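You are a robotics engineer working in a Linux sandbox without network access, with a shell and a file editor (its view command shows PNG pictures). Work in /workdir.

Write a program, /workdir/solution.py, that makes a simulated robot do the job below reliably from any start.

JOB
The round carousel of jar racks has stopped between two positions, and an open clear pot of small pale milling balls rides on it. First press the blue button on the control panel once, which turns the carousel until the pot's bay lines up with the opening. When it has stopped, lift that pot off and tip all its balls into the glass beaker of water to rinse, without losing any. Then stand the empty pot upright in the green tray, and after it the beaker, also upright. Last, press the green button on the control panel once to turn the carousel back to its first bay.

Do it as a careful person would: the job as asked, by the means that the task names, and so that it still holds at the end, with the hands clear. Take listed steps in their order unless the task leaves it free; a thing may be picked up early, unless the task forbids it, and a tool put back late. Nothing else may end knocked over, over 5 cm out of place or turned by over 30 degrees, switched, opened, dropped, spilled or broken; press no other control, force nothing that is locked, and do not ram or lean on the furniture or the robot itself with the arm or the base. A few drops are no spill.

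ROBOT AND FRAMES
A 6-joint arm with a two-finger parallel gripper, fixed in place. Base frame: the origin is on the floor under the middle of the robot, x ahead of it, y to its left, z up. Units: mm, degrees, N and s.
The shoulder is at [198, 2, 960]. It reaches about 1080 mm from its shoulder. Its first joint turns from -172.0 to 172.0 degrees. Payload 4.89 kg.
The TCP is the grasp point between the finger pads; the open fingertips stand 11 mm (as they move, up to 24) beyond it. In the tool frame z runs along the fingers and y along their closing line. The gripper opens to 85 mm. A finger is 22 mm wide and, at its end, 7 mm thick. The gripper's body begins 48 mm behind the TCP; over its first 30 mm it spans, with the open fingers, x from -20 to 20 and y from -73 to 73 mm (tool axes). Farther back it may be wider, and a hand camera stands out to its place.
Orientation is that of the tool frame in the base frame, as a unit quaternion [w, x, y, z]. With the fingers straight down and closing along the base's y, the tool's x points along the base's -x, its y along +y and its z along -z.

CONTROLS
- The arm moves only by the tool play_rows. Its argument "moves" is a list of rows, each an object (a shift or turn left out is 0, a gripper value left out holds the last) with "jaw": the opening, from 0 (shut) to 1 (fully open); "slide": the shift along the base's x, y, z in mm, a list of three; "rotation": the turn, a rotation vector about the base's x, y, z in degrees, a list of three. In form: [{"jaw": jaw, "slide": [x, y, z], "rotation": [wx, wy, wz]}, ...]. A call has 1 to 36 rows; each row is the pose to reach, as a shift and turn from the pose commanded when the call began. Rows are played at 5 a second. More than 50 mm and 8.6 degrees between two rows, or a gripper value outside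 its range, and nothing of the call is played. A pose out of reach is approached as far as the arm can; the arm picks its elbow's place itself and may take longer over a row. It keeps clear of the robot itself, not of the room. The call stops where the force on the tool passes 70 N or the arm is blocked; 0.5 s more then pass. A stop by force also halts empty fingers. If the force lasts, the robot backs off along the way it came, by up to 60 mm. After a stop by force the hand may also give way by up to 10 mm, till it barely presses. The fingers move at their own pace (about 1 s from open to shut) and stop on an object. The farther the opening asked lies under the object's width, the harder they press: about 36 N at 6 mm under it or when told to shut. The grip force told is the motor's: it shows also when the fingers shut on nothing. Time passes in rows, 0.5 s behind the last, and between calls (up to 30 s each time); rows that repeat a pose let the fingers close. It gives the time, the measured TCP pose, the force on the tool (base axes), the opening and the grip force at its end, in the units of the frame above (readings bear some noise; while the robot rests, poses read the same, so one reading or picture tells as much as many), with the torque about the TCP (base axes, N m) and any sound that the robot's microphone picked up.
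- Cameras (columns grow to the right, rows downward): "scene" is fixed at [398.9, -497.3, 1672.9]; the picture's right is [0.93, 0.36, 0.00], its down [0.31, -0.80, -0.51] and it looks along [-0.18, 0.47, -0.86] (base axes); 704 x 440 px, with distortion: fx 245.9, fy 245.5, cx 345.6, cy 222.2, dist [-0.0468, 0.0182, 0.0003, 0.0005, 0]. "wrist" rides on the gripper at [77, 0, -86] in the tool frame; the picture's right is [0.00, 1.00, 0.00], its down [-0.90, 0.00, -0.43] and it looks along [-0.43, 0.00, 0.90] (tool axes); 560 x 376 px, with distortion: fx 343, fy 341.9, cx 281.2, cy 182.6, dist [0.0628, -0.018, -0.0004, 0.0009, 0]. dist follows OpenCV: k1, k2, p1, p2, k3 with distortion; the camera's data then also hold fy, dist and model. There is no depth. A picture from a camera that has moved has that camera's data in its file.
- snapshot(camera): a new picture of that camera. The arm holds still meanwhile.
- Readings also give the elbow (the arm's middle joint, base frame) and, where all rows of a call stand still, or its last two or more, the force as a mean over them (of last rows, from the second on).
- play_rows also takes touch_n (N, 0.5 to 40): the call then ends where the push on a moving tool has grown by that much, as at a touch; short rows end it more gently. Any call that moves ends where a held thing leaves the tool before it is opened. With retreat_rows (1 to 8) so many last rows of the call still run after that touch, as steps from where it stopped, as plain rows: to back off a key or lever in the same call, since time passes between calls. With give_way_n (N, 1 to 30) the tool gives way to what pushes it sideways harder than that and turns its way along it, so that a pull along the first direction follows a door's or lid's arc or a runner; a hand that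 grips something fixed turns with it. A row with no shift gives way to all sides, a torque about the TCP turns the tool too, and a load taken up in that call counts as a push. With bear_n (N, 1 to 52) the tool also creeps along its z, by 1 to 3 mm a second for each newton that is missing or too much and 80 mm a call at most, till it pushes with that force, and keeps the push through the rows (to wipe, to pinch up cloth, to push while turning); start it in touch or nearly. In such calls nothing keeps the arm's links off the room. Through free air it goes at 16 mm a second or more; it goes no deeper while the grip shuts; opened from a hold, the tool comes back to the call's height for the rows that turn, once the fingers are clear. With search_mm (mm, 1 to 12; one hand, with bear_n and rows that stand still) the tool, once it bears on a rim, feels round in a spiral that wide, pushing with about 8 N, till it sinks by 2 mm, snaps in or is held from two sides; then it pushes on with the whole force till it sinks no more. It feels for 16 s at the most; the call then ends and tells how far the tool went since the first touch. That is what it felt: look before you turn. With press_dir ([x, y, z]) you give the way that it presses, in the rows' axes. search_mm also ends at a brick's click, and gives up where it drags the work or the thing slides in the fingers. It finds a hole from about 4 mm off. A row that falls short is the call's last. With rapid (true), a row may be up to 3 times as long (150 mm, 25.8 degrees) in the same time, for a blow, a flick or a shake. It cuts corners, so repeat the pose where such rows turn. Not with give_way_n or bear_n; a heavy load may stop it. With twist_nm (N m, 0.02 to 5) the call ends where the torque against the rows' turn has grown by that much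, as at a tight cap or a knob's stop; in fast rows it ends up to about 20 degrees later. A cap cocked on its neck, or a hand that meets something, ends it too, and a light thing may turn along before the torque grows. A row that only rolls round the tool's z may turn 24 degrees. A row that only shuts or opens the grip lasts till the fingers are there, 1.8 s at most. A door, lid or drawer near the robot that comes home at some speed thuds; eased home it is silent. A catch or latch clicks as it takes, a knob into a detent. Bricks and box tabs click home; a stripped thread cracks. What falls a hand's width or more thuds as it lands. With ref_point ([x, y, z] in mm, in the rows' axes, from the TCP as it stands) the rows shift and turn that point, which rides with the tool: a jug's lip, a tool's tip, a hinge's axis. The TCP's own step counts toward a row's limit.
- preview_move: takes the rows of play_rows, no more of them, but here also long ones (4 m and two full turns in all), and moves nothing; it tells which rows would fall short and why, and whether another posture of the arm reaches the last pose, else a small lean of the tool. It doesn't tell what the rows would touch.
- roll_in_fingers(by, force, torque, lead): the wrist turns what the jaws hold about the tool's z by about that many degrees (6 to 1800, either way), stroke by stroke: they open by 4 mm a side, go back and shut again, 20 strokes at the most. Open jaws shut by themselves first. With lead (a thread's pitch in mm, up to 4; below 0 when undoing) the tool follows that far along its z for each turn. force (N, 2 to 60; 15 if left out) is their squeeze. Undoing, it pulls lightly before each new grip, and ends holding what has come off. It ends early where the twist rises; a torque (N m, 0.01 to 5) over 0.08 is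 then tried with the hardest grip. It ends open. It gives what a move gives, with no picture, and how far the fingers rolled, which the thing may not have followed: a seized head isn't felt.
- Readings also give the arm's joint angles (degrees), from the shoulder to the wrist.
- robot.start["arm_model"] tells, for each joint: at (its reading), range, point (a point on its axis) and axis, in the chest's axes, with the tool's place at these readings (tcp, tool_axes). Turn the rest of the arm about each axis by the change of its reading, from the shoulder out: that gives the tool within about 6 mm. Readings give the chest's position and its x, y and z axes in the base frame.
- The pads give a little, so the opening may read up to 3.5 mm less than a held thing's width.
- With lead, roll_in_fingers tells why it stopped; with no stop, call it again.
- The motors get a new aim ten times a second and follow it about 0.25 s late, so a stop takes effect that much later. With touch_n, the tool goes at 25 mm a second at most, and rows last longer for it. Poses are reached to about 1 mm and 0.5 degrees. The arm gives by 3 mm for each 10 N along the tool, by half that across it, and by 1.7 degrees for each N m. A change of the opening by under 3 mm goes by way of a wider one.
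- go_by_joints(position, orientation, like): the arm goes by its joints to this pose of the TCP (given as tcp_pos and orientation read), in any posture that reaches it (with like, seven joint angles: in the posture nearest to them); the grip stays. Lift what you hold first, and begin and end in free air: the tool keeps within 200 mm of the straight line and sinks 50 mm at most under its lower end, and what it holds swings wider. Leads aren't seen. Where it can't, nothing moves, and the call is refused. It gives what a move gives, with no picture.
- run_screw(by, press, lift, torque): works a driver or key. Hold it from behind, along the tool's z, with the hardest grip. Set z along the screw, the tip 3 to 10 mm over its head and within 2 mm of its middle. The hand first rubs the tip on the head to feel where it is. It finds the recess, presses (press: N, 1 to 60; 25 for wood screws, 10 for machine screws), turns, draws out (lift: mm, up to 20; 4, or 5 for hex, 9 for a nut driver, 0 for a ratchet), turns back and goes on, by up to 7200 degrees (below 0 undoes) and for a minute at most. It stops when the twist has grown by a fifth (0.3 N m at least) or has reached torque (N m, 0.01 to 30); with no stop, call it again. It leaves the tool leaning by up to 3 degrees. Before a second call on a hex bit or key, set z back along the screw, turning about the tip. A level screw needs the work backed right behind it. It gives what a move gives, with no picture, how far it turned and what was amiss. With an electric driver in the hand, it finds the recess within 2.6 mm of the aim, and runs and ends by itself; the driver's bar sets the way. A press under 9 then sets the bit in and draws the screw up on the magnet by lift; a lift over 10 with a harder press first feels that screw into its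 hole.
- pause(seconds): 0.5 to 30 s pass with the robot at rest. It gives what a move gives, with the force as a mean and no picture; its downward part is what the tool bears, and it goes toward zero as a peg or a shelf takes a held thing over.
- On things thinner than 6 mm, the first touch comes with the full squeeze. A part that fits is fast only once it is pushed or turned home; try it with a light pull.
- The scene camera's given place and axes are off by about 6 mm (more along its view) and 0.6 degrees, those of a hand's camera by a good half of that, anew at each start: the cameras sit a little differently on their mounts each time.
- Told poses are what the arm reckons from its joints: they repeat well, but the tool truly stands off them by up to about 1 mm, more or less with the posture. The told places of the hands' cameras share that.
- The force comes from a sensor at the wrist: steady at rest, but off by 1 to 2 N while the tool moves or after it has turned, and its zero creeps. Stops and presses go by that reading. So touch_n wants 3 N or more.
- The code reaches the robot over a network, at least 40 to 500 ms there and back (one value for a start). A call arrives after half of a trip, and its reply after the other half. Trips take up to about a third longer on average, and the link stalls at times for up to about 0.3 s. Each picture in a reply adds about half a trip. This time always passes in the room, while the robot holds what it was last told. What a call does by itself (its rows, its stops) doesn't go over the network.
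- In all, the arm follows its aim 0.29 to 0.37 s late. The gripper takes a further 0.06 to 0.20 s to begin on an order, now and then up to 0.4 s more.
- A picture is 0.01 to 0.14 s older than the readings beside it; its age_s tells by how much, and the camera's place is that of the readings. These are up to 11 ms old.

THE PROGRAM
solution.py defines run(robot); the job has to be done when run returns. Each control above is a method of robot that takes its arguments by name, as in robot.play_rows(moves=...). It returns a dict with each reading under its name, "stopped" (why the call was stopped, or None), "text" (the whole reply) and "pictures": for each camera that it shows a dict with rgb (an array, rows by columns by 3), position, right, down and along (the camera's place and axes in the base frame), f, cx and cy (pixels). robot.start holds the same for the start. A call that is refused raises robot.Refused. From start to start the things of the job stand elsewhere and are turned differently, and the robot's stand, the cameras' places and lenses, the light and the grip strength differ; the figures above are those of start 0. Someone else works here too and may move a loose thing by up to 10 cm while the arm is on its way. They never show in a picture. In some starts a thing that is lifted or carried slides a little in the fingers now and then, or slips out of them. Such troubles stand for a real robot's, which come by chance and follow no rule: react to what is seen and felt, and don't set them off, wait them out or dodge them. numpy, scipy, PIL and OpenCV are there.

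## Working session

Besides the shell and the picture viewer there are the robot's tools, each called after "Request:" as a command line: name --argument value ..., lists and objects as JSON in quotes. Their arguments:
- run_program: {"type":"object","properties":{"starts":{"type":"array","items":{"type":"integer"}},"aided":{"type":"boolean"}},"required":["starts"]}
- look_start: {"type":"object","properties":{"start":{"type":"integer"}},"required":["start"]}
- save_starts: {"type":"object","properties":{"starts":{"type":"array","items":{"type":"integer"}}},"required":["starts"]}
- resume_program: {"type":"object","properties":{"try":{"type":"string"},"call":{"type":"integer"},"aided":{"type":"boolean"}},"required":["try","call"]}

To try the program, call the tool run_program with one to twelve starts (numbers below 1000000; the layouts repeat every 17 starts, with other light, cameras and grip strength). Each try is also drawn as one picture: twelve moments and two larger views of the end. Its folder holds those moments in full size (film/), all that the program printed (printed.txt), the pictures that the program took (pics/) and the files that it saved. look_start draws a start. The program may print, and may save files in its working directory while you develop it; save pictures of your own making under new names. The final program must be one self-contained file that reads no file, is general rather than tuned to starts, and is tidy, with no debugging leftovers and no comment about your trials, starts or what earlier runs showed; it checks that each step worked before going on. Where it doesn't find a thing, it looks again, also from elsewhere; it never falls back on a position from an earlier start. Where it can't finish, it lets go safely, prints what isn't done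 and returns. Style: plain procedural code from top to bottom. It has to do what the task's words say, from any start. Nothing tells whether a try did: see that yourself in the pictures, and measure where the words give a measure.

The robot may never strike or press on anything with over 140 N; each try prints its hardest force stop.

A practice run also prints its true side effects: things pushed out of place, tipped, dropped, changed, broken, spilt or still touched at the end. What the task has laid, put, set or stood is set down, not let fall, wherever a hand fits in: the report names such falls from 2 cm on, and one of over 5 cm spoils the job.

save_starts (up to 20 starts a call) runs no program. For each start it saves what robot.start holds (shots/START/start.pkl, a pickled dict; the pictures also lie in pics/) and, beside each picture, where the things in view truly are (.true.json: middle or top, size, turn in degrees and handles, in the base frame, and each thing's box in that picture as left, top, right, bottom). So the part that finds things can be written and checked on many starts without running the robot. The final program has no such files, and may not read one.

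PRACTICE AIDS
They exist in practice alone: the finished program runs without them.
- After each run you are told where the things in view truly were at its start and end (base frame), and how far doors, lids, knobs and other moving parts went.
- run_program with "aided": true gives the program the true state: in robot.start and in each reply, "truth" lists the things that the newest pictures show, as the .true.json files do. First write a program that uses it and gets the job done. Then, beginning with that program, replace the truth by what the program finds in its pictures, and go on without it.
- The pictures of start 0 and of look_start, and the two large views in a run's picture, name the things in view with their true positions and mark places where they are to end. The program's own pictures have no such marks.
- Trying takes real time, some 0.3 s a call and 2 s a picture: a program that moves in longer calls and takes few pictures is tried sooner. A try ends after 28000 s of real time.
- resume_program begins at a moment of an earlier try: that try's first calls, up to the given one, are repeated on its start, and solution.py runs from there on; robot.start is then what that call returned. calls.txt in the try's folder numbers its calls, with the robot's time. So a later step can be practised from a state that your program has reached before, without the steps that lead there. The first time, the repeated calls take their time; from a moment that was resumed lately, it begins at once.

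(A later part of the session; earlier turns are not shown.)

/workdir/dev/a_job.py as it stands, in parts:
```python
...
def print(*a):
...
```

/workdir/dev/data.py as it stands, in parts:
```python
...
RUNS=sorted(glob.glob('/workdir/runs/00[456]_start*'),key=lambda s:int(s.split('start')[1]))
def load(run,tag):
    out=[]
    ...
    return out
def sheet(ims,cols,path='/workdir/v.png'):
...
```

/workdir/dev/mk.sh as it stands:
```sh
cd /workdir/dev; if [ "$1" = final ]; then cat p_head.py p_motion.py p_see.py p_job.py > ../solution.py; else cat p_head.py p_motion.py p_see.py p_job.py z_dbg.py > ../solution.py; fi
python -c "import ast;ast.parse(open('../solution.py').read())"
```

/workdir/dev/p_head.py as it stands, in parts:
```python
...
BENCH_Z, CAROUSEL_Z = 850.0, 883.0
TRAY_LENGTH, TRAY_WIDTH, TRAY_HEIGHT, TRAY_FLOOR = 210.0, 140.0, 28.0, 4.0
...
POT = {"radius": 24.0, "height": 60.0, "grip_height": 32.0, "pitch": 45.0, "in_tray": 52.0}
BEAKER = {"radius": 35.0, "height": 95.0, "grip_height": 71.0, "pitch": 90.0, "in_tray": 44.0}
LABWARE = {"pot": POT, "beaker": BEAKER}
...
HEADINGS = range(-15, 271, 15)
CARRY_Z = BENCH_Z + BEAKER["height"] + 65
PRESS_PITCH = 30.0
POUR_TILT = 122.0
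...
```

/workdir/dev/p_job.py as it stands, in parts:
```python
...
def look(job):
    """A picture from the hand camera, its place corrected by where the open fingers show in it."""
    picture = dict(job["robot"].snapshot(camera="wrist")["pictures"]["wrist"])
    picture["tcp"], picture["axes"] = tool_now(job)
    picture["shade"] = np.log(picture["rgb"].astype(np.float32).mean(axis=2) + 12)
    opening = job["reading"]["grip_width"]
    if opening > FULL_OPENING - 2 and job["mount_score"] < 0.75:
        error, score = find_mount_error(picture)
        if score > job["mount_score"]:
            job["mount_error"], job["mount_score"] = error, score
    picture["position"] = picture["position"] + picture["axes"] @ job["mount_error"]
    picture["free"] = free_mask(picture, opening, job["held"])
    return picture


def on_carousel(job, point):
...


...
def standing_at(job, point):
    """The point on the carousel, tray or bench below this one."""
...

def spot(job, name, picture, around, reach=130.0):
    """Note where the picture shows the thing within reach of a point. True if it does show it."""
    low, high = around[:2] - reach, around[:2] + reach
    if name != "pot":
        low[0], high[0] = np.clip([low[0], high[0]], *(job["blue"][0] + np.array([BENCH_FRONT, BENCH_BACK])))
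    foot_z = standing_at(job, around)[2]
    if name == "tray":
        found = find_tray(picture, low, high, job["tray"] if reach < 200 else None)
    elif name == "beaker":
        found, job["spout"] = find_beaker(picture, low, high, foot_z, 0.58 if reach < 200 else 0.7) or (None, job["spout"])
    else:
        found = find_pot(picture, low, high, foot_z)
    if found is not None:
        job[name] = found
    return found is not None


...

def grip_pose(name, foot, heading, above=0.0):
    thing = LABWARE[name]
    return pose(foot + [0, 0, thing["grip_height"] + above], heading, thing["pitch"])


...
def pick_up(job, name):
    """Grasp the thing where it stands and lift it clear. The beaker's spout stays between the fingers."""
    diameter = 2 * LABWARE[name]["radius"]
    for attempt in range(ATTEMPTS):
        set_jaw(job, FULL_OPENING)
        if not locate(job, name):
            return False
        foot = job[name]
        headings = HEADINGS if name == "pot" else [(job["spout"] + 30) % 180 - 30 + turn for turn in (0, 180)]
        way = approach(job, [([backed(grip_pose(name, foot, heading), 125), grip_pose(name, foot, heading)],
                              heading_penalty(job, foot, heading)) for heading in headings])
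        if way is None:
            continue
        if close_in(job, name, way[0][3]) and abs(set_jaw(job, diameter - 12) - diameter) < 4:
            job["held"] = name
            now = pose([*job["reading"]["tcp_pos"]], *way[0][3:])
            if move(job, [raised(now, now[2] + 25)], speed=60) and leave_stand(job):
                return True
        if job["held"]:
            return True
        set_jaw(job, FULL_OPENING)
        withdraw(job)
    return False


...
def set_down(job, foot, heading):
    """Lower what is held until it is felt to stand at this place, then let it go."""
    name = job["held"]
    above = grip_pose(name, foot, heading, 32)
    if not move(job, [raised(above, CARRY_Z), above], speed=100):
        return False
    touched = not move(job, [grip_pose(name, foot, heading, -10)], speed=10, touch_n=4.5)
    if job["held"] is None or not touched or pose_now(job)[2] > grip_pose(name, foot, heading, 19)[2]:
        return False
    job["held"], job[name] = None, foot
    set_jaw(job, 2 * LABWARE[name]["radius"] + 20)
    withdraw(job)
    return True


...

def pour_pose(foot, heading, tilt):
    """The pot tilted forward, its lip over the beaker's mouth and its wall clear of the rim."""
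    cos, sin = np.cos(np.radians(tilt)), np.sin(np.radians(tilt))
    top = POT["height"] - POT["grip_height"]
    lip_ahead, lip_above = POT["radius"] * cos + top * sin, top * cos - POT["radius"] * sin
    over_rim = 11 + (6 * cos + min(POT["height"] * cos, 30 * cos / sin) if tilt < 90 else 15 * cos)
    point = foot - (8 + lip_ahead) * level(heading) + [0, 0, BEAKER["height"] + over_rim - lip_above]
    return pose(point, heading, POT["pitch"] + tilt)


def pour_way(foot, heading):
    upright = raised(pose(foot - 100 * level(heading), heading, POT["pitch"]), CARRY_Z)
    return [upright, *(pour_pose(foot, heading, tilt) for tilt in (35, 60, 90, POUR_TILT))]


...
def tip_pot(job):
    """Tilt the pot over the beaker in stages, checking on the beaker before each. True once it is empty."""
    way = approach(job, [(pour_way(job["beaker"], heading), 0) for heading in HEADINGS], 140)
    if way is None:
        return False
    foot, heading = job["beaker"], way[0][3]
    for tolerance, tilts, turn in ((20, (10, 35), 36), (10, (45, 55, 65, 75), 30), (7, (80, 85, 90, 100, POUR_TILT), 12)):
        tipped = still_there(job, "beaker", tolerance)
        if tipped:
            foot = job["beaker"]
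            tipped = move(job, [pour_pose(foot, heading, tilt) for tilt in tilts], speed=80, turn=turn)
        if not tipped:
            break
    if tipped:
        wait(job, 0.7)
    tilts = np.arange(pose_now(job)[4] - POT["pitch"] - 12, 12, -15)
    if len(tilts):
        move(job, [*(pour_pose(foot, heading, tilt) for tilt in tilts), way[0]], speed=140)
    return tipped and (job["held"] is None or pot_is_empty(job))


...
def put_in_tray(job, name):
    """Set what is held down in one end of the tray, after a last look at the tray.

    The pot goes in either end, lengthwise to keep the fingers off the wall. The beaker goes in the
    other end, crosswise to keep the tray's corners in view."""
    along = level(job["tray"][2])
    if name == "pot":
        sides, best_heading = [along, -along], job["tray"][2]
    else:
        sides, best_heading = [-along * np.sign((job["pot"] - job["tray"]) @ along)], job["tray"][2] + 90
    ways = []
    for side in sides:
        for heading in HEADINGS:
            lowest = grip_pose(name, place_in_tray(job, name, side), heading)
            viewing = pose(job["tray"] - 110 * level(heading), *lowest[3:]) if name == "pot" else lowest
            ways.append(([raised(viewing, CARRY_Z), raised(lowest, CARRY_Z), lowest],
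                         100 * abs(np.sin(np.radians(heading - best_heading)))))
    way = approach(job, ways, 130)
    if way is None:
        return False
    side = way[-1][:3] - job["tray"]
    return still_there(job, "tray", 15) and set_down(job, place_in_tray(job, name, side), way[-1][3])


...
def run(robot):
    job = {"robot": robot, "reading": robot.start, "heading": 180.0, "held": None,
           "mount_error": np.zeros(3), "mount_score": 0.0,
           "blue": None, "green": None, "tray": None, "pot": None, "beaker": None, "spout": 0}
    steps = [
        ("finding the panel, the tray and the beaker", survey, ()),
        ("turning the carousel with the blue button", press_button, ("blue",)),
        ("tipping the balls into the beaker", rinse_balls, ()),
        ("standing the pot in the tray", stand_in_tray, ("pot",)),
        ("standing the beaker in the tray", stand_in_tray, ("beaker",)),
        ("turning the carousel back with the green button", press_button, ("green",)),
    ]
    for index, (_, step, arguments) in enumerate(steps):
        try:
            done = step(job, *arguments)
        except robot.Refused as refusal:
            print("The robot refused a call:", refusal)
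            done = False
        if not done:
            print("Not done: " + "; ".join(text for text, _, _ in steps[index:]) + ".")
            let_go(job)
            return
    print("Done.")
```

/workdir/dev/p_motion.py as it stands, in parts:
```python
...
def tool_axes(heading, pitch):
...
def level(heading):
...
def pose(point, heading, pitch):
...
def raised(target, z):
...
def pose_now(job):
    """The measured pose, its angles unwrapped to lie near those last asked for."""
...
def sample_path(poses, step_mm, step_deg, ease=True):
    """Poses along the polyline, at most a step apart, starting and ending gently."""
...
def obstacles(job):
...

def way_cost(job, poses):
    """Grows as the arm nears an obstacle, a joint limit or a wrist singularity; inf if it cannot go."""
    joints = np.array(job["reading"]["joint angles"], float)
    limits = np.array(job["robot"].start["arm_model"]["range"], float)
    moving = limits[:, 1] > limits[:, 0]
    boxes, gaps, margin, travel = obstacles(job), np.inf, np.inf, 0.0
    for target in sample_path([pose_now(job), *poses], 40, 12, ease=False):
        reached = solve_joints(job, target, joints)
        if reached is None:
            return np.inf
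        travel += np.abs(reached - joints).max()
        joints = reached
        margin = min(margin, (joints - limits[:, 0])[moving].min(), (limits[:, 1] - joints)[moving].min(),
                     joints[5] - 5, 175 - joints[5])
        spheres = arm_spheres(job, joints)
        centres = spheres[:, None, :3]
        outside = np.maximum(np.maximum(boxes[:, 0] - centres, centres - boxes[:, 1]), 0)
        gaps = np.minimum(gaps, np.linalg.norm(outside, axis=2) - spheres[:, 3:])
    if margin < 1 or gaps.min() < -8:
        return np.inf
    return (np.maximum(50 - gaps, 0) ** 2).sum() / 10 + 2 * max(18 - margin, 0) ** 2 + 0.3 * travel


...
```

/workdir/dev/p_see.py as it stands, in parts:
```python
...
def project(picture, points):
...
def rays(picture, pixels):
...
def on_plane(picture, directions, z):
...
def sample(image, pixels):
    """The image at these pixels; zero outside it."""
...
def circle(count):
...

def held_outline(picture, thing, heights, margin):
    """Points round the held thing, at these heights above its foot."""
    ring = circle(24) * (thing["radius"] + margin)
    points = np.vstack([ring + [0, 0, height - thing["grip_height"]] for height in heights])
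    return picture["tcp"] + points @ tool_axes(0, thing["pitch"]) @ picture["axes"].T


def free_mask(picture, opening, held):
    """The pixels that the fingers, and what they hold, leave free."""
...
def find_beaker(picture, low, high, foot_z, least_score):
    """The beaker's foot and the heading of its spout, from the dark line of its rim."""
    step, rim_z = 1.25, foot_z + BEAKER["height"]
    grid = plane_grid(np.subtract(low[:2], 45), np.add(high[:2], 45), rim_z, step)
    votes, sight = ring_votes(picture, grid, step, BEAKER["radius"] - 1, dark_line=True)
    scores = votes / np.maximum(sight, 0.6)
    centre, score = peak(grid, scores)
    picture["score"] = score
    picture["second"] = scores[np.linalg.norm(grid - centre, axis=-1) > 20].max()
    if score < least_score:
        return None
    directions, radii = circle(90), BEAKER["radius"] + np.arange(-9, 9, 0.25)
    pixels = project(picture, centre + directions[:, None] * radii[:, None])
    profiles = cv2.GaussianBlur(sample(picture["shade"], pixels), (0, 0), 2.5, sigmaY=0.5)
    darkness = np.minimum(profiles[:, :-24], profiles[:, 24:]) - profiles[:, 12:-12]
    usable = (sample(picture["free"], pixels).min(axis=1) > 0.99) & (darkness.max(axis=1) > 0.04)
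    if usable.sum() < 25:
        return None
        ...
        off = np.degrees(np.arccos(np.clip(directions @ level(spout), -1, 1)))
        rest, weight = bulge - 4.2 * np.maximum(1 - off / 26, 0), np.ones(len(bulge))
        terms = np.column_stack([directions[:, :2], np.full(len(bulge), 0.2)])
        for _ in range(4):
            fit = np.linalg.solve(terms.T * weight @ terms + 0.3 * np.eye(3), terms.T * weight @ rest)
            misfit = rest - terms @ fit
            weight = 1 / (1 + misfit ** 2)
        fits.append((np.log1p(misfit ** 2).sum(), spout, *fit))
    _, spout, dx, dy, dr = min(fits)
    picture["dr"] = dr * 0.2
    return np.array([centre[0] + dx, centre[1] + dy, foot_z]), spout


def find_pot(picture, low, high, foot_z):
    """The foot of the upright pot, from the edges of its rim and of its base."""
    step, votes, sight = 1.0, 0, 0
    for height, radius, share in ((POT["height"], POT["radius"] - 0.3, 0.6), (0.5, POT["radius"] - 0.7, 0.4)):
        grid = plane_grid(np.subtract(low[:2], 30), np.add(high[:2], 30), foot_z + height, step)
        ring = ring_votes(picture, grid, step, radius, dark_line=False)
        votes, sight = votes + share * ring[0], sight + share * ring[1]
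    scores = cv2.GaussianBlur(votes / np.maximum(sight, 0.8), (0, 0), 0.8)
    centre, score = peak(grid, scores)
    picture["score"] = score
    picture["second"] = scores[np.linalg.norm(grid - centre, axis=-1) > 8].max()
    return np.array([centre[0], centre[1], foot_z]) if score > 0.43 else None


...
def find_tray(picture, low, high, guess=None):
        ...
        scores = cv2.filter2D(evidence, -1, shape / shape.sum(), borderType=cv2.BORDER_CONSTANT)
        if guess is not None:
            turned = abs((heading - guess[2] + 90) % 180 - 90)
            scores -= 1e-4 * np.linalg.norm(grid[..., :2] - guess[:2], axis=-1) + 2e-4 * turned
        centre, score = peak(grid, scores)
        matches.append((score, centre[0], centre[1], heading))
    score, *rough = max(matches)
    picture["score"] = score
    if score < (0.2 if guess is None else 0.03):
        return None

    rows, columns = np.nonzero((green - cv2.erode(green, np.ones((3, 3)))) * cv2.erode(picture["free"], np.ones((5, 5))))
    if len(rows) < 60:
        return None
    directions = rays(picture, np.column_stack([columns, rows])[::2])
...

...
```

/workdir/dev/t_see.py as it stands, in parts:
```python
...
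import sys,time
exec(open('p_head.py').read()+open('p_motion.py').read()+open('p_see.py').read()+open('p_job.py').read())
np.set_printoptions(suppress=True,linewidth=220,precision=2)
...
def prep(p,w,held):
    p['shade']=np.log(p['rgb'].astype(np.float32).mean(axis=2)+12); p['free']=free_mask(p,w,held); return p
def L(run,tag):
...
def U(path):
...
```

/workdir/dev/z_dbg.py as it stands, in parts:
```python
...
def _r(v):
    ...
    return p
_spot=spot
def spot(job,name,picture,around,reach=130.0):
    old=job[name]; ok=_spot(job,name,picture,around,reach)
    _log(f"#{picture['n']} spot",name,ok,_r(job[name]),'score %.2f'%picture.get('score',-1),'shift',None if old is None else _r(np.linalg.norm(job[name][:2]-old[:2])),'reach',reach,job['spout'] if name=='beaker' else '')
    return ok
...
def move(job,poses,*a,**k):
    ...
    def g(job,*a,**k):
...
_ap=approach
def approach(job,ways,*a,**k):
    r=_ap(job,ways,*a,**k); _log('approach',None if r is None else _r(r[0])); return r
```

```bash
cd /workdir/dev; cat > t11.py <<'E'
from t_see import *
def draw(p,sl=None):
    im=p['rgb'].copy()
    return cv2.resize(im[110:376,160:400],None,fx=1.5,fy=1.5,interpolation=cv2.INTER_CUBIC)
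R={int(r.split('start')[1]):r for r in RUNS}
ims=[draw(L(R[0],'potheld')[0]),draw(L(R[8],'trayfar')[0]),draw(L(R[3],'bkfar')[0])]+[draw(U(f'../runs/010_start38/{n}.pkl')) for n in (10,11,20)]
sheet(ims,3)
E
python t11.py
```

```text
(no output)
```

View /workdir/v.png

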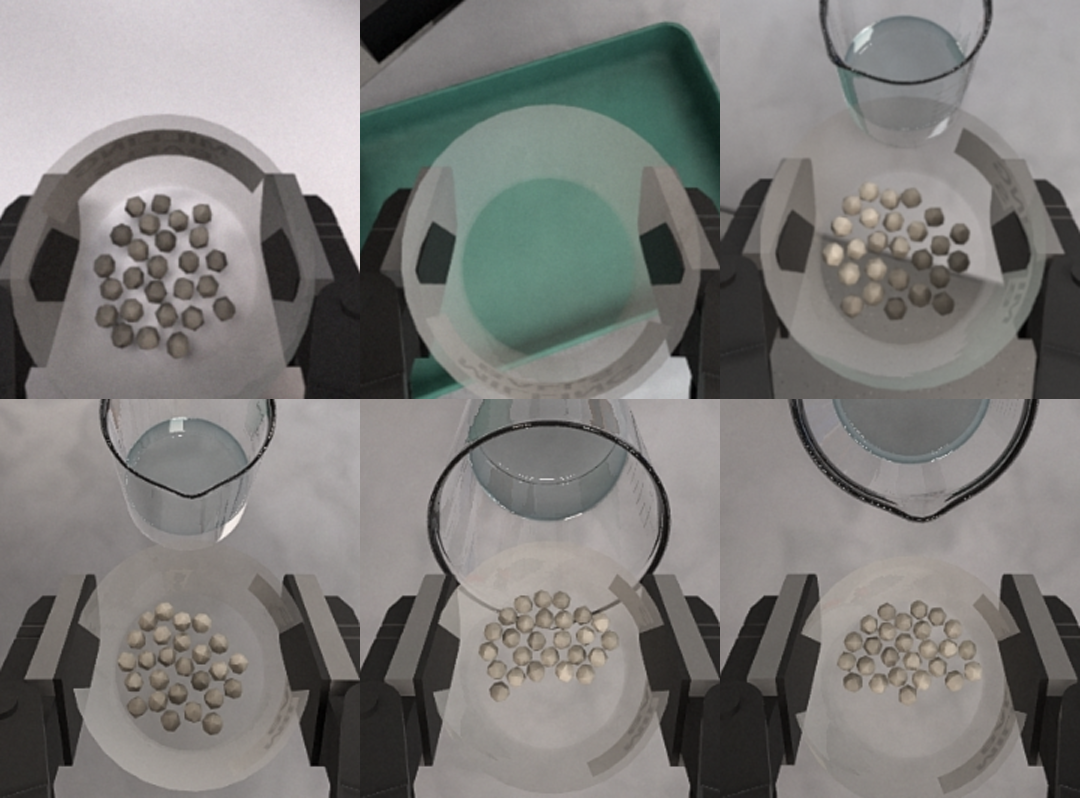

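```bash
cd /workdir/dev; cat > t12.py <<'E'
from t_see import *
def maps(picture):
    forward, side, up = (picture["axes"] @ tool_axes(0, POT["pitch"]).T).T
    usual = picture["tcp"] + (POT["height"] - POT["grip_height"]) * up
    ring = circle(72) @ np.array([forward, side, up])
    shade = cv2.GaussianBlur(picture["shade"], (0, 0), 0.8)
    trials = np.stack(np.meshgrid(np.arange(-12, 12.1, 0.4), np.arange(-8, 34, 0.5),[-0.6,0,0.6]), axis=-1).reshape(-1, 3)
    centres = usual + trials[:, :1] * forward - trials[:, 1:2] * up+trials[:,2:]*side
    out={}
    inner, outer = (sample(shade, project(picture, centres[:, None] + ring * (POT["radius"] + d))) for d in (-0.6, 0.3))
    ok=np.minimum(inner, outer) > 2.4
    step = np.where(ok, inner - outer, 0)
    out['abs']=np.minimum(np.abs(step) / 0.04, 1).mean(1)
    out['abs2']=np.minimum(np.abs(step) / 0.1, 1).mean(1)
    out['sg']=np.clip(step / 0.3, -1, 1).mean(1)
    out['pos']=np.clip(step / 0.3, 0, 1).mean(1)
    m=np.median(shade)
    out['dark']=(np.clip(step / 0.3, -1, 1)*np.clip((m-outer)/0.6,0,1)).mean(1)
    for r in (21.5,22.5,23.5):
        inner, outer = (sample(shade, project(picture, centres[:, None]-59*up + ring[::2] * (r + d))) for d in (-0.8, 0.8))
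        out['base%.1f'%r]=np.minimum(np.abs(inner-outer) / 0.04, 1).mean(1)
    return trials,out
D=[]
for run in RUNS:
    for tag in ('potheld','potout','bkfar','bknear','tilt75','back','trayfar','traynear'):
        for p in L(run,tag):
            T=p['T']['ball pot']; f,_,u=(p['axes']@tool_axes(0,45).T).T; d=np.array(T['centre'])-p['tcp']
            tr,o=maps(p); D.append((p['name'],np.array([d@f,-2-d@u]),o))
for n,t in ((10,(0.9,19)),(13,(0.6,19.5)),(20,(-2,23)),(21,(-2,23)),(22,(-2,23))):
    D.append((f'38/{n}',np.array(t),maps(U(f'../runs/010_start38/{n}.pkl'))[1]))
pickle.dump((tr,D),open('/tmp/slide.pkl','wb'))
E
time python t12.py; cat > t13.py <<'E'
import pickle,numpy as np
tr,D=pickle.load(open('/tmp/slide.pkl','rb'))
def ev(w):
    err=[];mg=[]
    for n,t,o in D:
        s=sum(o[k]*v for k,v in w.items()); d=np.linalg.norm(tr[:,:2]-t,axis=1)
        err.append(d[s.argmax()]); mg.append(s[d<3].max()-s[d>7].max())
    err=np.array(err);mg=np.array(mg)
    print(w,'bad',(err>4).sum(),'med %.2f'%np.median(err),'margins',np.sort(mg)[:5].round(2),'38:',mg[-5:].round(2),[D[i][0] for i in np.argsort(mg)[:2]])
for w in ({'abs':1,'sg':1},{'abs':1,'pos':1},{'abs':1,'dark':1},{'abs':1,'dark':2},{'abs2':1,'dark':1},{'abs2':1,'pos':1},{'abs':1,'dark':1,'base21.5':.5},{'abs':1,'dark':1,'base22.5':.5},{'abs':1,'dark':1,'base23.5':.5},{'abs':1,'sg':1,'base22.5':.7},{'abs':1,'pos':1,'base22.5':.7},{'abs':1,'dark':1.5,'base22.5':1}): ev(w)
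E
python t13.py
```

```text
{'abs': 1, 'sg': 1} bad 6 med 0.90 margins [-0.16 -0.13 -0.1  -0.04 -0.02] 38: [0.42 0.45 0.09 0.2  0.11] ['start0/12_potheld', 'start8/21_traynear']
{'abs': 1, 'pos': 1} bad 5 med 0.89 margins [-0.15 -0.09 -0.06 -0.03  0.05] 38: [0.36 0.34 0.05 0.15 0.07] ['start8/21_traynear', 'start8/20_trayfar']
{'abs': 1, 'dark': 1} bad 4 med 0.90 margins [-0.1  -0.    0.    0.03  0.03] 38: [0.3  0.33 0.1  0.2  0.05] ['start8/21_traynear', 'start0/12_potheld']
{'abs': 1, 'dark': 2} bad 3 med 0.95 margins [-0.05 -0.03  0.04  0.07  0.11] 38: [0.32 0.37 0.15 0.25 0.07] ['start0/12_potheld', 'start8/21_traynear']
{'abs2': 1, 'dark': 1} bad 4 med 0.94 margins [-0.05 -0.02  0.04  0.04  0.07] 38: [ 0.23  0.24 -0.02  0.11  0.04] ['start8/21_traynear', '38/20']
{'abs2': 1, 'pos': 1} bad 5 med 0.92 margins [-0.11 -0.11 -0.06 -0.01  0.04] 38: [ 0.31  0.26 -0.11  0.09  0.06] ['38/20', 'start8/21_traynear']
{'abs': 1, 'dark': 1, 'base21.5': 0.5} bad 5 med 1.13 margins [-0.09 -0.04 -0.01 -0.    0.  ] 38: [ 0.16  0.29  0.12  0.18 -0.04] ['start8/21_traynear', '38/22']
{'abs': 1, 'dark': 1, 'base22.5': 0.5} bad 4 med 0.95 margins [-0.07 -0.01  0.    0.03  0.05] 38: [0.36 0.37 0.16 0.22 0.14] ['start8/21_traynear', 'start4/21_traynear']
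{'abs': 1, 'dark': 1, 'base23.5': 0.5} bad 4 med 0.90 margins [-0.06  0.02  0.03  0.04  0.05] 38: [0.43 0.44 0.14 0.27 0.16] ['start8/21_traynear', 'start16/20_trayfar']
{'abs': 1, 'sg': 1, 'base22.5': 0.7} bad 5 med 0.90 margins [-0.11 -0.09 -0.06 -0.06  0.02] 38: [0.54 0.47 0.22 0.2  0.23] ['start4/21_traynear', 'start8/21_traynear']
{'abs': 1, 'pos': 1, 'base22.5': 0.7} bad 4 med 0.94 margins [-0.12 -0.12 -0.04  0.04  0.05] 38: [0.43 0.39 0.16 0.17 0.17] ['start4/21_traynear', 'start8/21_traynear']
{'abs': 1, 'dark': 1.5, 'base22.5': 1} bad 4 med 0.99 margins [-0.09  0.01  0.05  0.07  0.08] 38: [0.43 0.41 0.2  0.27 0.15] ['start4/21_traynear', 'start8/21_traynear']
real	0m48.942s
user	0m38.337s
sys	0m12.164s
```

```bash
cd /workdir/dev; cat >> t13.py <<'E'
print()
D=[d for d in D if 'tray' not in d[0]]
for w in ({'abs':1,'dark':2,'base23.5':.6},{'abs':1,'dark':1.5,'base23.5':.7},{'abs':1,'dark':2,'base23.5':1},{'abs':1,'dark':3,'base23.5':1}): ev(w)
m=tr[:,2]==0; tr=tr[m]; D=[(n,t,{k:v[m] for k,v in o.items()}) for n,t,o in D]
for w in ({'abs':1,'dark':2,'base23.5':.6},{'abs':1,'dark':1.5,'base23.5':.7},{'abs':1,'dark':2,'base23.5':1},{'abs':1,'dark':3,'base23.5':1}): ev(w)
E
python t13.py | tail -8
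python - <<'E'
# carousel edge from a wrist picture
from t_see import *
R={int(r.split('start')[1]):r for r in RUNS}
for f in ('../runs/010_start35/17.pkl','../runs/009_start31/17.pkl'):
    p=U(f); B=p['job']['blue']
    px={'35':[(0,410-376),(100,428-376),(200,427-376),(300,414-376),(370,385-376)],'31':[(975-560,3),(1010-560,50),(1060-560,100),(1118-560,137)]}[f.split('start')[1][:2]]
    print(on_plane(p,rays(p,px),883)-B)
E
```

```text
{'abs': 1, 'dark': 2, 'base23.5': 0.6} bad 1 med 0.83 margins [-0.02  0.11  0.15  0.19  0.2 ] 38: [0.5  0.52 0.15 0.34 0.23] ['start0/12_potheld', 'start4/17_tilt75']
{'abs': 1, 'dark': 1.5, 'base23.5': 0.7} bad 1 med 0.81 margins [0.02 0.1  0.11 0.13 0.19] 38: [0.49 0.51 0.13 0.33 0.21] ['start0/12_potheld', 'start9/15_bkfar']
{'abs': 1, 'dark': 2, 'base23.5': 1} bad 0 med 0.80 margins [0.01 0.12 0.13 0.14 0.24] 38: [0.58 0.6  0.13 0.4  0.27] ['start0/12_potheld', 'start9/15_bkfar']
{'abs': 1, 'dark': 3, 'base23.5': 1} bad 1 med 0.85 margins [-0.07  0.15  0.2   0.26  0.27] 38: [0.63 0.62 0.15 0.42 0.33] ['start0/12_potheld', '38/20']
{'abs': 1, 'dark': 2, 'base23.5': 0.6} bad 5 med 1.07 margins [-0.02  0.01  0.01  0.01  0.06] 38: [0.19 0.31 0.01 0.17 0.01] ['start0/12_potheld', '38/20']
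{'abs': 1, 'dark': 1.5, 'base23.5': 0.7} bad 3 med 1.00 margins [0.   0.02 0.02 0.04 0.04] 38: [0.24 0.35 0.04 0.12 0.04] ['start9/15_bkfar', 'start0/12_potheld']
{'abs': 1, 'dark': 2, 'base23.5': 1} bad 4 med 1.01 margins [0.01 0.02 0.03 0.05 0.07] 38: [0.24 0.33 0.07 0.14 0.09] ['start0/12_potheld', 'start16/16_bknear']
{'abs': 1, 'dark': 3, 'base23.5': 1} bad 6 med 1.10 margins [-0.07  0.03  0.03  0.06  0.07] 38: [0.14 0.28 0.03 0.23 0.07] ['start0/12_potheld', 'start4/19_back']
[[ 114.4   537.31 -133.45]
 [  93.53  431.59 -133.45]
 [  96.24  328.   -133.45]
 [ 113.24  221.71 -133.45]
 [ 151.5   143.78 -133.45]]
[[  49.96  374.49 -136.27]
 [  64.44  287.01 -136.27]
 [  92.15  199.32 -136.27]
 [ 132.97  134.46 -136.27]]
```

```bash
cd /workdir/dev; mkdir -p old/v4; cp p_*.py z_dbg.py old/v4/; python - <<'E'
import re
def sub(path, pairs):
    s=open(path).read()
    for a,b in pairs:
        assert s.count(a)==1,(path,a,s.count(a))
        s=s.replace(a,b)
    open(path,'w').write(s)

sub('p_head.py',[('''CARRY_Z = BENCH_Z + BEAKER["height"] + 65
''','''CLEAR_Z = BENCH_Z + BEAKER["height"] + 65  # the hand passes over all labware at this height
CARRY_HEIGHT, CARRY_CLEARANCE = 60.0, 33.0  # a load rides this far over the ground and over what stands near
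''')])
for f in ('p_motion.py','p_job.py'):
    s=open(f).read().replace('CARRY_Z','CLEAR_Z'); open(f,'w').write(s)

s=open('p_motion.py').read()
i=s.index('def approach(')
s=s[:i]+'''def carried(job, target):
    """The pose at the height for carrying a load there: low, so that it would not fall far."""
    boxes = obstacles(job)
    boxes = boxes[boxes[:, 1, 2] < CLEAR_Z - 50]
    gaps = np.linalg.norm(outside(boxes, target[:3])[:, :2], axis=1)
    over_things = boxes[:, 1, 2] + CARRY_CLEARANCE - 1.5 * np.maximum(gaps - 50, 0)
    return raised(target, max(standing_at(job, target)[2] + CARRY_HEIGHT, over_things.max()) - job["hold"][2])


def low_route(job, target):
    now = pose_now(job)
    return [*(carried(job, step) for step in [now, *sample_path([now, target], 25, 25, ease=False)]), target]


def approach(job, ways, speed=160.0, low=False):
    """Of the ways (poses, penalty), take the clearest as far as its first pose. Returns it, or None."""
    now = pose_now(job)
    lifted = raised(now, max(now[2], CLEAR_Z))
    open_space = pose(job["blue"] + [-220, 150, 80], 30, min(now[4], 90))
    direct = [low_route(job, poses[0]) if low else [lifted, poses[0]] for poses, _ in ways]
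    roundabout = [[lifted, open_space, poses[0]] for poses, _ in ways]
    for routes in (direct, roundabout):
        costs = [way_cost(job, route + poses[1:]) + penalty for route, (poses, penalty) in zip(routes, ways)]
        best = int(np.argmin(costs))
        if np.isfinite(costs[best]):
            return ways[best][0] if move(job, routes[best], speed) else None
    return None


'''
open('p_motion.py','w').write(s)
sub('p_motion.py',[('''        centres = spheres[:, None, :3]
        outside = np.maximum(np.maximum(boxes[:, 0] - centres, centres - boxes[:, 1]), 0)
        gaps = np.minimum(gaps, np.linalg.norm(outside, axis=2) - spheres[:, 3:])
''','''        gaps = np.minimum(gaps, np.linalg.norm(outside(boxes, spheres[:, None, :3]), axis=2) - spheres[:, 3:])
'''),('''def way_cost(''','''def outside(boxes, points):
    """How far the points lie outside each box, axis by axis."""
    return np.maximum(np.maximum(boxes[:, 0] - points, points - boxes[:, 1]), 0)


def way_cost(''')])

sub('p_see.py',[('''def held_outline(picture, thing, heights, margin):
    """Points round the held thing, at these heights above its foot."""
    ring = circle(24) * (thing["radius"] + margin)
    points = np.vstack([ring + [0, 0, height - thing["grip_height"]] for height in heights])
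    return picture["tcp"] + points @ tool_axes(0, thing["pitch"]) @ picture["axes"].T
''','''def from_held(picture, thing, points):
    """Points given from the TCP in the held thing's axes (forward, left, up), in the base frame."""
    return picture["tcp"] + points @ (tool_axes(0, thing["pitch"]) @ picture["axes"].T)


def held_outline(picture, thing, heights, margin):
    """Points round the held thing, at these heights above its foot."""
    ring = picture["hold"] + circle(24) * (thing["radius"] + margin)
    return from_held(picture, thing, np.vstack([ring + [0, 0, height] for height in heights]))
'''),
('''    scores = votes / np.maximum(sight, 0.6)
    centre, score = peak(grid, scores)
    picture["score"] = score
    picture["second"] = scores[np.linalg.norm(grid - centre, axis=-1) > 20].max()
''','''    centre, score = peak(grid, votes / np.maximum(sight, 0.6))
'''),
('''    _, spout, dx, dy, dr = min(fits)
    picture["dr"] = dr * 0.2
''','''    _, spout, dx, dy, _ = min(fits)
'''),
('''    """The foot of the upright pot, from the edges of its rim and of its base."""''',
 '''    """The likeliest place for the foot of the upright pot, from the edges of its rim and base; and how sure."""'''),
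('''    scores = cv2.GaussianBlur(votes / np.maximum(sight, 0.8), (0, 0), 0.8)
    centre, score = peak(grid, scores)
    picture["score"] = score
    picture["second"] = scores[np.linalg.norm(grid - centre, axis=-1) > 8].max()
    return np.array([centre[0], centre[1], foot_z]) if score > 0.43 else None
''','''    centre, score = peak(grid, cv2.GaussianBlur(votes / np.maximum(sight, 0.8), (0, 0), 0.8))
    return np.array([centre[0], centre[1], foot_z]), score


def find_hold(picture, before):
    """Where the held pot's foot is from the TCP. Its rim shows best against the dark fingers."""
    shade = cv2.GaussianBlur(picture["shade"], (0, 0), 0.8)
    slides = np.meshgrid(np.arange(-10, 10, 0.5), [-0.6, 0, 0.6], np.arange(-34, 6, 0.5))
    trials = np.stack(slides, axis=-1).reshape(-1, 3) - [0, 0, POT["grip_height"]]

    def edge(height, inner_radius, outer_radius):
        rings = (trials[:, None] + circle(72) * radius + [0, 0, height] for radius in (inner_radius, outer_radius))
        inner, outer = (sample(shade, project(picture, from_held(picture, POT, ring))) for ring in rings)
        return np.where(np.minimum(inner, outer) > 2.4, inner - outer, 0), outer

    rim, behind = edge(POT["height"], POT["radius"] - 0.6, POT["radius"] + 0.3)
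    base, _ = edge(1, POT["radius"] - 1.3, POT["radius"] + 0.3)
    darkness = np.clip((np.median(shade) - behind) / 0.6, 0, 1)
    votes = 2 * darkness * np.clip(rim / 0.3, -1, 1) + sum(np.minimum(np.abs(step) / 0.04, 1) for step in (rim, base))
    return peak(trials, votes.mean(axis=1) - 0.1 * np.minimum(np.linalg.norm(trials - before, axis=1) / 8, 1))[0]
'''),
('''    picture["score"] = score
    if score < (0.2''','''    if score < (0.2''')])

sub('p_job.py',[('''    picture["free"] = free_mask(picture, opening, job["held"])
''','''    if job["held"] == "pot":
        job["hold"] = find_hold(picture, job["hold"])
    picture["hold"] = job["hold"]
    picture["free"] = free_mask(picture, opening, job["held"])
'''),
('''def spot(job, name''','''def spot_pot(job, picture, low, high):
    """The pot may stand on the bench or the carousel, so each is tried as far as it reaches."""
    best, highest = None, 0.43
    for z in {standing_at(job, point)[2] for point in ([low[0], (low[1] + high[1]) / 2], (low + high) / 2, high)}:
        foot, score = find_pot(picture, low, high, z)
        if score > highest and abs(standing_at(job, foot)[2] - z) <= TRAY_FLOOR:
            best, highest = standing_at(job, foot), score
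    return best


def spot(job, name'''),
('''        found = find_pot(picture, low, high, foot_z)
''','''        found = spot_pot(job, picture, low, high)
'''),
('''            job["held"] = name
''','''            job["held"], job["hold"] = name, np.array([0, 0, -LABWARE[name]["grip_height"]])
'''),
('''    poses = [raised(now, CLEAR_Z)]
    if on_carousel(job, now):
        depth = (now[0] - job["blue"][0] + 20) / level(now[3])[0]
        poses = [raised(now, CLEAR_Z - 40), pose(poses[0][:3] - depth * level(now[3]), *now[3:])]
    return move(job, poses, speed=120)
''','''    depth = (now[0] - job["blue"][0] + 20) / level(now[3])[0] if on_carousel(job, now) else 0
    return move(job, low_route(job, carried(job, pose(now[:3] - depth * level(now[3]), *now[3:]))), speed=120)
'''),
('''    above = grip_pose(name, foot, heading, 32)
    if not move(job, [raised(above, CLEAR_Z), above], speed=100):
        return False
    touched = not move(job, [grip_pose(name, foot, heading, -10)], speed=10, touch_n=4.5)
    if job["held"] is None or not touched or pose_now(job)[2] > grip_pose(name, foot, heading, 19)[2]:
        return False
''','''    standing = grip_pose(name, foot, heading)
    if not move(job, low_route(job, raised(standing, foot[2] + 35 - job["hold"][2])), speed=100):
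        return False
    touched = not move(job, [raised(standing, standing[2] - 10)], speed=10, touch_n=4.5)
    if job["held"] is None or not touched:
        return False
'''),
('''def grip_pose(name, foot, heading, above=0.0):
    thing = LABWARE[name]
    return pose(foot + [0, 0, thing["grip_height"] + above], heading, thing["pitch"])
''','''def grip_pose(name, foot, heading):
    return pose(foot + [0, 0, LABWARE[name]["grip_height"]], heading, LABWARE[name]["pitch"])
'''),
('''def pour_pose(foot, heading, tilt):''','''def pour_pose(job, foot, heading, tilt):'''),
('''    top = POT["height"] - POT["grip_height"]
    lip_ahead, lip_above = POT["radius"] * cos + top * sin, top * cos - POT["radius"] * sin
    over_rim = 11 + (6 * cos''','''    front, top = job["hold"][0] + POT["radius"], job["hold"][2] + POT["height"]
    lip_ahead, lip_above = front * cos + top * sin, top * cos - front * sin
    over_rim = 11 + (24 * cos'''),
('''def pour_way(foot, heading):
    upright = raised(pose(foot - 100 * level(heading), heading, POT["pitch"]), CLEAR_Z)
    return [upright, *(pour_pose(foot, heading, tilt)''','''def pour_way(job, foot, heading):
    upright = raised(pose(foot - 100 * level(heading), heading, POT["pitch"]), CLEAR_Z)
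    return [upright, *(pour_pose(job, foot, heading, tilt)'''),
('''[(pour_way(job["beaker"], heading), 0) for heading in HEADINGS], 140)''','''[(pour_way(job, job["beaker"], heading), 0) for heading in HEADINGS], 140, low=True)'''),
('''move(job, [pour_pose(foot, heading, tilt) for''','''move(job, [pour_pose(job, foot, heading, tilt) for'''),
('''[*(pour_pose(foot, heading, tilt) for tilt in tilts), way[0]]''','''[*(pour_pose(job, foot, heading, tilt) for tilt in tilts), way[0]]'''),
('''            viewing = pose(job["tray"] - 110 * level(heading), *lowest[3:]) if name == "pot" else lowest
            ways.append(([raised(viewing, CLEAR_Z), raised(lowest, CLEAR_Z), lowest],
                         100 * abs(np.sin(np.radians(heading - best_heading)))))
    way = approach(job, ways, 130)
''','''            ways.append(([carried(job, lowest), lowest], 100 * abs(np.sin(np.radians(heading - best_heading)))))
    way = approach(job, ways, 130, low=True)
'''),
('''"heading": 180.0, "held": None,''','''"heading": 180.0, "held": None, "hold": np.zeros(3),'''),
])
sub('z_dbg.py',[('''_spot=spot
''','''_SC=[]
_peak=peak
def peak(g,s):
    r=_peak(g,s); _SC.append(r[1]); return r
_spot=spot
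'''),("old=job[name]; ok","old=job[name]; _SC.clear(); ok"),("picture.get('score',-1)","max(_SC+[-1])"),
("job['spout'] if name=='beaker' else '')","job['spout'] if name=='beaker' else '',('hold',_r(job['hold'])) if job['held']=='pot' else '')")])
sub('t_see.py',[("p['shade']=np.log(p['rgb'].astype(np.float32).mean(axis=2)+12);","p['shade']=np.log(p['rgb'].astype(np.float32).mean(axis=2)+12); p.setdefault('hold',np.array([0,0,-LABWARE[held]['grip_height'] if held else 0]));")])
E
cat > t10.py <<'E'
from t_see import *
from collections import defaultdict
E=defaultdict(list); h0=np.array([0,0,-32.])
for run in RUNS:
    for tag in ('potheld','bkfar','bknear','tilt75','back','traynear'):
        for p in L(run,tag):
            t=time.process_time(); g=find_hold(p,h0); t=time.process_time()-t; T=p['T']['ball pot']; f,_,u=(p['axes']@tool_axes(0,45).T).T; d=np.array(T['centre'])-p['tcp']
            e=[g[0]-d@f,g[2]-(d@u-30),t]
            if max(np.abs(e[:2]))>4: print(p['name'],g,np.array(e))
            E[tag].append(e)
for k,v in E.items():
    v=np.array(v); print(k,len(v),'mean',v.mean(0),'min',v.min(0),'max',v.max(0))
for n in (10,11,13,20,21,22,23): print(n,find_hold(U(f'../runs/010_start38/{n}.pkl'),h0))
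E
python t10.py
```

```text
start4/21_traynear [  0.    0.6 -28. ] [-0.28  4.69  0.25]
potheld 17 mean [-0.02  0.26  0.19] min [-0.5  -0.9   0.15] max [0.61 2.1  0.24]
bkfar 17 mean [0.26 0.12 0.19] min [-0.5  -1.2   0.15] max [1.57 3.11 0.28]
bknear 17 mean [-0.08 -0.08  0.19] min [-1.28 -1.2   0.15] max [1.26 1.36 0.24]
tilt75 17 mean [-0.2   0.72  0.2 ] min [-1.78 -0.38  0.16] max [1.54 2.17 0.24]
back 17 mean [0.19 0.41 0.2 ] min [-0.75 -1.11  0.16] max [1.19 3.49 0.24]
traynear 17 mean [0.35 0.76 0.2 ] min [-0.99 -2.    0.16] max [2.84 4.69 0.25]
10 [  0.5   0.6 -51. ]
11 [  1.    0.6 -53.5]
13 [  0.5   0.6 -51. ]
20 [ -1.    0.6 -59.5]
21 [ -1.5   0.6 -53. ]
22 [ -2.5   0.6 -54.5]
23 [ -2.5   0.6 -53. ]
```

```bash
cd /workdir/dev; sed -i 's|for point in (\[low\[0\], (low\[1\] + high\[1\]) / 2\], (low + high) / 2, high)}|for point in (low, (low + high) / 2, high)}|' p_job.py; grep -n "for z in" p_job.py; sh mk.sh; python -m pyflakes ../solution.py 2>&1 | head
```

```text
38:    for z in {standing_at(job, point)[2] for point in (low, (low + high) / 2, high)}:
python3.13: No module named pyflakes
```

Request:
run_program --starts '[35,38,31,22]'

```text
start 35: the program ran to its end; ended at 128 s after 61 calls; force stops 0; side effects: none; picture: runs/011_start35/film.png
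truly, at the start (base frame, mm): back button middle [652.0, -575.0, 1018.0], slid to -0.0 (shut 0.0, open 4.0); ball pot middle [860.0, -66.0, 913.0], turned 172.0 degrees; lab beaker middle [504.0, -590.0, 897.0], turned 129.0 degrees; jar tray top [448.0, -381.0, 854.0], turned 123.0 degrees; next button middle [652.0, -630.0, 1018.0], slid to -0.0 (shut 0.0, open 4.0); jar tray middle [448.0, -381.0, 864.0], turned 123.0 degrees
truly, at the end (base frame, mm): back button middle [652.0, -575.0, 1018.0], slid to -0.0 (shut 0.0, open 4.0); ball pot middle [860.0, -337.0, 913.0], turned -135.0 degrees; lab beaker middle [504.0, -590.0, 897.0], turned 129.0 degrees; jar tray top [448.0, -381.0, 854.0], turned 123.0 degrees; next button middle [652.0, -630.0, 1018.0], slid to -0.0 (shut 0.0, open 4.0); jar lid middle [822.0, -178.0, 934.0], turned 95.0 degrees; jar lid middle [861.0, -178.0, 934.0], turned 134.0 degrees; jar lid middle [900.0, -178.0, 934.0], turned -78.0 degrees; sample jar middle [822.0, -178.0, 911.0], turned 95.0 degrees; sample jar middle [861.0, -178.0, 911.0], turned 134.0 degrees; jar lid middle [822.0, -138.0, 934.0], turned -148.0 degrees; sample jar middle [900.0, -178.0, 911.0], turned -78.0 degrees; jar lid middle [938.0, -178.0, 934.0], turned 160.0 degrees; jar lid middle [861.0, -138.0, 934.0], turned -22.0 degrees; jar lid middle [1007.0, -412.0, 934.0], turned -174.0 degrees; jar lid middle [899.0, -138.0, 934.0], turned 23.0 degrees
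truly, parts that move: back button slides from 0 (shut) to 4 (open) mm: -0 at the start, -0 to 3.2 on the way, -0 at the end; next button slides from 0 (shut) to 4 (open) mm: -0 at the start, -0 to -0 on the way, -0 at the end; cell light switch turns from 0 (shut) to 90 (open) degrees: 90 at the start, 90 to 90 on the way, 90 at the end; emergency stop button slides from 0 (shut) to 8 (open) mm: 0 at the start, 0 to 0 on the way, 0 at the end; cell power switch turns from 0 (shut) to 90 (open) degrees: 90 at the start, 90 to 90 on the way, 90 at the end; mixer hood turns from 0 (shut) to 80 (open) degrees: -0 at the start, -0 to -0 on the way, -0 at the end; mixer cup turns from 0 (shut) to 360 (open) degrees: -0 at the start, -0 to -0 on the way, -0 at the end; mixer start button slides from 0 (shut) to 4 (open) mm: -0 at the start, -0 to -0 on the way, -0 at the end
Not done: standing the pot in the tray; standing the beaker in the tray; turning the carousel back with the green button.

start 38: the program ran to its end; ended at 164 s after 75 calls; force stops 0; side effects: none; picture: runs/011_start38/film.png
truly, at the start (base frame, mm): back button middle [652.0, -525.0, 1018.0], slid to -0.0 (shut 0.0, open 4.0); ball pot middle [874.0, -12.0, 913.0], turned -58.0 degrees; lab beaker middle [434.0, -422.0, 897.0], turned 77.0 degrees; jar tray top [453.0, -161.0, 854.0], turned -140.0 degrees; next button middle [652.0, -580.0, 1018.0], slid to -0.0 (shut 0.0, open 4.0)
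truly, at the end (base frame, mm): back button middle [652.0, -525.0, 1018.0], slid to -0.0 (shut 0.0, open 4.0); ball pot middle [419.0, -190.0, 884.0], turned 25.0 degrees; lab beaker middle [492.0, -134.0, 901.0], turned 179.0 degrees; jar tray top [455.0, -162.0, 854.0], turned -140.0 degrees; next button middle [652.0, -580.0, 1018.0], slid to -0.0 (shut 0.0, open 4.0); cell light switch middle [647.0, -635.0, 1016.0], turned to 90.0 degrees (shut 0.0, open 90.0); emergency stop button middle [630.0, -690.0, 1093.0], slid to 0.0 (shut 0.0, open 8.0); cell power switch middle [648.0, -690.0, 1016.0], turned to 90.0 degrees (shut 0.0, open 90.0); crucible middle [583.0, -645.0, 872.0], turned -90.0 degrees; crucible middle [583.0, -690.0, 872.0], turned -53.0 degrees; firing tray middle [585.0, -670.0, 857.0], turned -92.0 degrees; mixer hood middle [550.0, -895.0, 977.0], turned to -0.0 degrees (shut 0.0, open 80.0); mixer cup middle [550.0, -895.0, 940.0], turned to -0.0 degrees (shut 0.0, open 360.0); jar mixer middle [545.0, -895.0, 900.0], turned -90.0 degrees; mixer start button middle [434.0, -903.0, 890.0], slid to -0.0 (shut 0.0, open 4.0); jar tray middle [455.0, -162.0, 864.0], turned -140.0 degrees
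truly, parts that move: back button slides from 0 (shut) to 4 (open) mm: -0 at the start, -0 to 3 on the way, -0 at the end; next button slides from 0 (shut) to 4 (open) mm: -0 at the start, -0 to 3.1 on the way, -0 at the end; emergency stop button slides from 0 (shut) to 8 (open) mm: 0 at the start, 0 to 0 on the way, 0 at the end; cell light switch turns from 0 (shut) to 90 (open) degrees: 90 at the start, 90 to 90 on the way, 90 at the end; cell power switch turns from 0 (shut) to 90 (open) degrees: 90 at the start, 90 to 90 on the way, 90 at the end; mixer hood turns from 0 (shut) to 80 (open) degrees: -0 at the start, -0 to -0 on the way, -0 at the end; mixer cup turns from 0 (shut) to 360 (open) degrees: -0 at the start, -0 to -0 on the way, -0 at the end; mixer start button slides from 0 (shut) to 4 (open) mm: -0 at the start, -0 to -0 on the way, -0 at the end
Done.

start 31: the program ran to its end; ended at 144 s after 75 calls; force stops 0; side effects: none; picture: runs/011_start31/film.png
truly, at the start (base frame, mm): back button middle [702.0, -475.0, 1018.0], slid to -0.0 (shut 0.0, open 4.0); ball pot middle [922.0, 59.0, 913.0], turned -171.0 degrees; lab beaker middle [508.0, -538.0, 897.0], turned 49.0 degrees; jar tray top [465.0, -45.0, 854.0], turned -13.0 degrees; next button middle [702.0, -530.0, 1018.0], slid to -0.0 (shut 0.0, open 4.0); jar tray middle [465.0, -45.0, 864.0], turned -13.0 degrees
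truly, at the end (base frame, mm): back button middle [702.0, -475.0, 1018.0], slid to -0.0 (shut 0.0, open 4.0); ball pot middle [516.0, -57.0, 884.0], turned 44.0 degrees; lab beaker middle [421.0, -38.0, 901.0], turned 74.0 degrees; jar tray top [465.0, -45.0, 854.0], turned -13.0 degrees; next button middle [702.0, -530.0, 1018.0], slid to -0.0 (shut 0.0, open 4.0); cell light switch middle [697.0, -585.0, 1016.0], turned to 90.0 degrees (shut 0.0, open 90.0); emergency stop button middle [680.0, -640.0, 1093.0], slid to 0.0 (shut 0.0, open 8.0); cell power switch middle [698.0, -640.0, 1016.0], turned to 90.0 degrees (shut 0.0, open 90.0); crucible middle [633.0, -595.0, 872.0], turned -90.0 degrees; crucible middle [633.0, -640.0, 872.0], turned -53.0 degrees; firing tray middle [635.0, -620.0, 857.0], turned -92.0 degrees; mixer hood middle [600.0, -845.0, 977.0], turned to -0.0 degrees (shut 0.0, open 80.0); mixer cup middle [600.0, -845.0, 940.0], turned to -0.0 degrees (shut 0.0, open 360.0); jar mixer middle [595.0, -845.0, 900.0], turned -90.0 degrees; mixer start button middle [484.0, -853.0, 890.0], slid to -0.0 (shut 0.0, open 4.0)
truly, parts that move: back button slides from 0 (shut) to 4 (open) mm: -0 at the start, -0 to 3.1 on the way, -0 at the end; next button slides from 0 (shut) to 4 (open) mm: -0 at the start, -0 to 3.1 on the way, -0 at the end; emergency stop button slides from 0 (shut) to 8 (open) mm: 0 at the start, 0 to 0 on the way, 0 at the end; cell light switch turns from 0 (shut) to 90 (open) degrees: 90 at the start, 90 to 90 on the way, 90 at the end; cell power switch turns from 0 (shut) to 90 (open) degrees: 90 at the start, 90 to 90 on the way, 90 at the end; mixer hood turns from 0 (shut) to 80 (open) degrees: -0 at the start, -0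 to -0 on the way, -0 at the end; mixer cup turns from 0 (shut) to 360 (open) degrees: -0 at the start, -0 to -0 on the way, -0 at the end; mixer start button slides from 0 (shut) to 4 (open) mm: -0 at the start, -0 to -0 on the way, -0 at the end
Done.

start 22: the program ran to its end; ended at 208 s after 93 calls; force stops 0; side effects: none; picture: runs/011_start22/film.png
truly, at the start (base frame, mm): back button middle [652.0, -525.0, 1018.0], slid to -0.0 (shut 0.0, open 4.0); ball pot middle [861.0, -1.0, 913.0], turned -50.0 degrees; lab beaker middle [325.0, -388.0, 897.0], turned 87.0 degrees; jar tray top [457.0, 12.0, 854.0], turned 106.0 degrees; next button middle [652.0, -580.0, 1018.0], slid to -0.0 (shut 0.0, open 4.0); jar lid middle [591.0, 25.0, 901.0], turned -50.0 degrees; jar tray middle [457.0, 12.0, 864.0], turned 106.0 degrees; sample jar middle [591.0, 25.0, 878.0], turned -50.0 degrees; jar lid middle [591.0, 105.0, 901.0], turned -90.0 degrees
truly, at the end (base frame, mm): back button middle [652.0, -525.0, 1018.0], slid to -0.0 (shut 0.0, open 4.0); ball pot middle [473.0, -49.0, 884.0], turned 90.0 degrees; lab beaker middle [448.0, 53.0, 901.0], turned -156.0 degrees; jar tray top [457.0, 12.0, 854.0], turned 106.0 degrees; next button middle [652.0, -580.0, 1018.0], slid to -0.0 (shut 0.0, open 4.0); cell light switch middle [647.0, -635.0, 1016.0], turned to 90.0 degrees (shut 0.0, open 90.0); emergency stop button middle [630.0, -690.0, 1093.0], slid to 0.0 (shut 0.0, open 8.0); cell power switch middle [648.0, -690.0, 1016.0], turned to 90.0 degrees (shut 0.0, open 90.0); crucible middle [583.0, -645.0, 872.0], turned -90.0 degrees; crucible middle [583.0, -690.0, 872.0], turned -53.0 degrees; firing tray middle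 [585.0, -670.0, 857.0], turned -92.0 degrees; mixer hood middle [550.0, -895.0, 977.0], turned to -0.0 degrees (shut 0.0, open 80.0); mixer cup middle [550.0, -895.0, 940.0], turned to -0.0 degrees (shut 0.0, open 360.0); jar mixer middle [545.0, -895.0, 900.0], turned -90.0 degrees; mixer start button middle [434.0, -903.0, 890.0], slid to -0.0 (shut 0.0, open 4.0)
truly, parts that move: back button slides from 0 (shut) to 4 (open) mm: -0 at the start, -0 to 3.3 on the way, -0 at the end; next button slides from 0 (shut) to 4 (open) mm: -0 at the start, -0 to 3.4 on the way, -0 at the end; emergency stop button slides from 0 (shut) to 8 (open) mm: 0 at the start, 0 to 0 on the way, 0 at the end; cell light switch turns from 0 (shut) to 90 (open) degrees: 90 at the start, 90 to 90 on the way, 90 at the end; cell power switch turns from 0 (shut) to 90 (open) degrees: 90 at the start, 90 to 90 on the way, 90 at the end; mixer hood turns from 0 (shut) to 80 (open) degrees: -0 at the start, -0 to -0 on the way, -0 at the end; mixer cup turns from 0 (shut) to 360 (open) degrees: -0 at the start, -0 to -0 on the way, -0 at the end; mixer start button slides from 0 (shut) to 4 (open) mm: -0 at the start, -0 to -0 on the way, -0 at the end
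Done.
```

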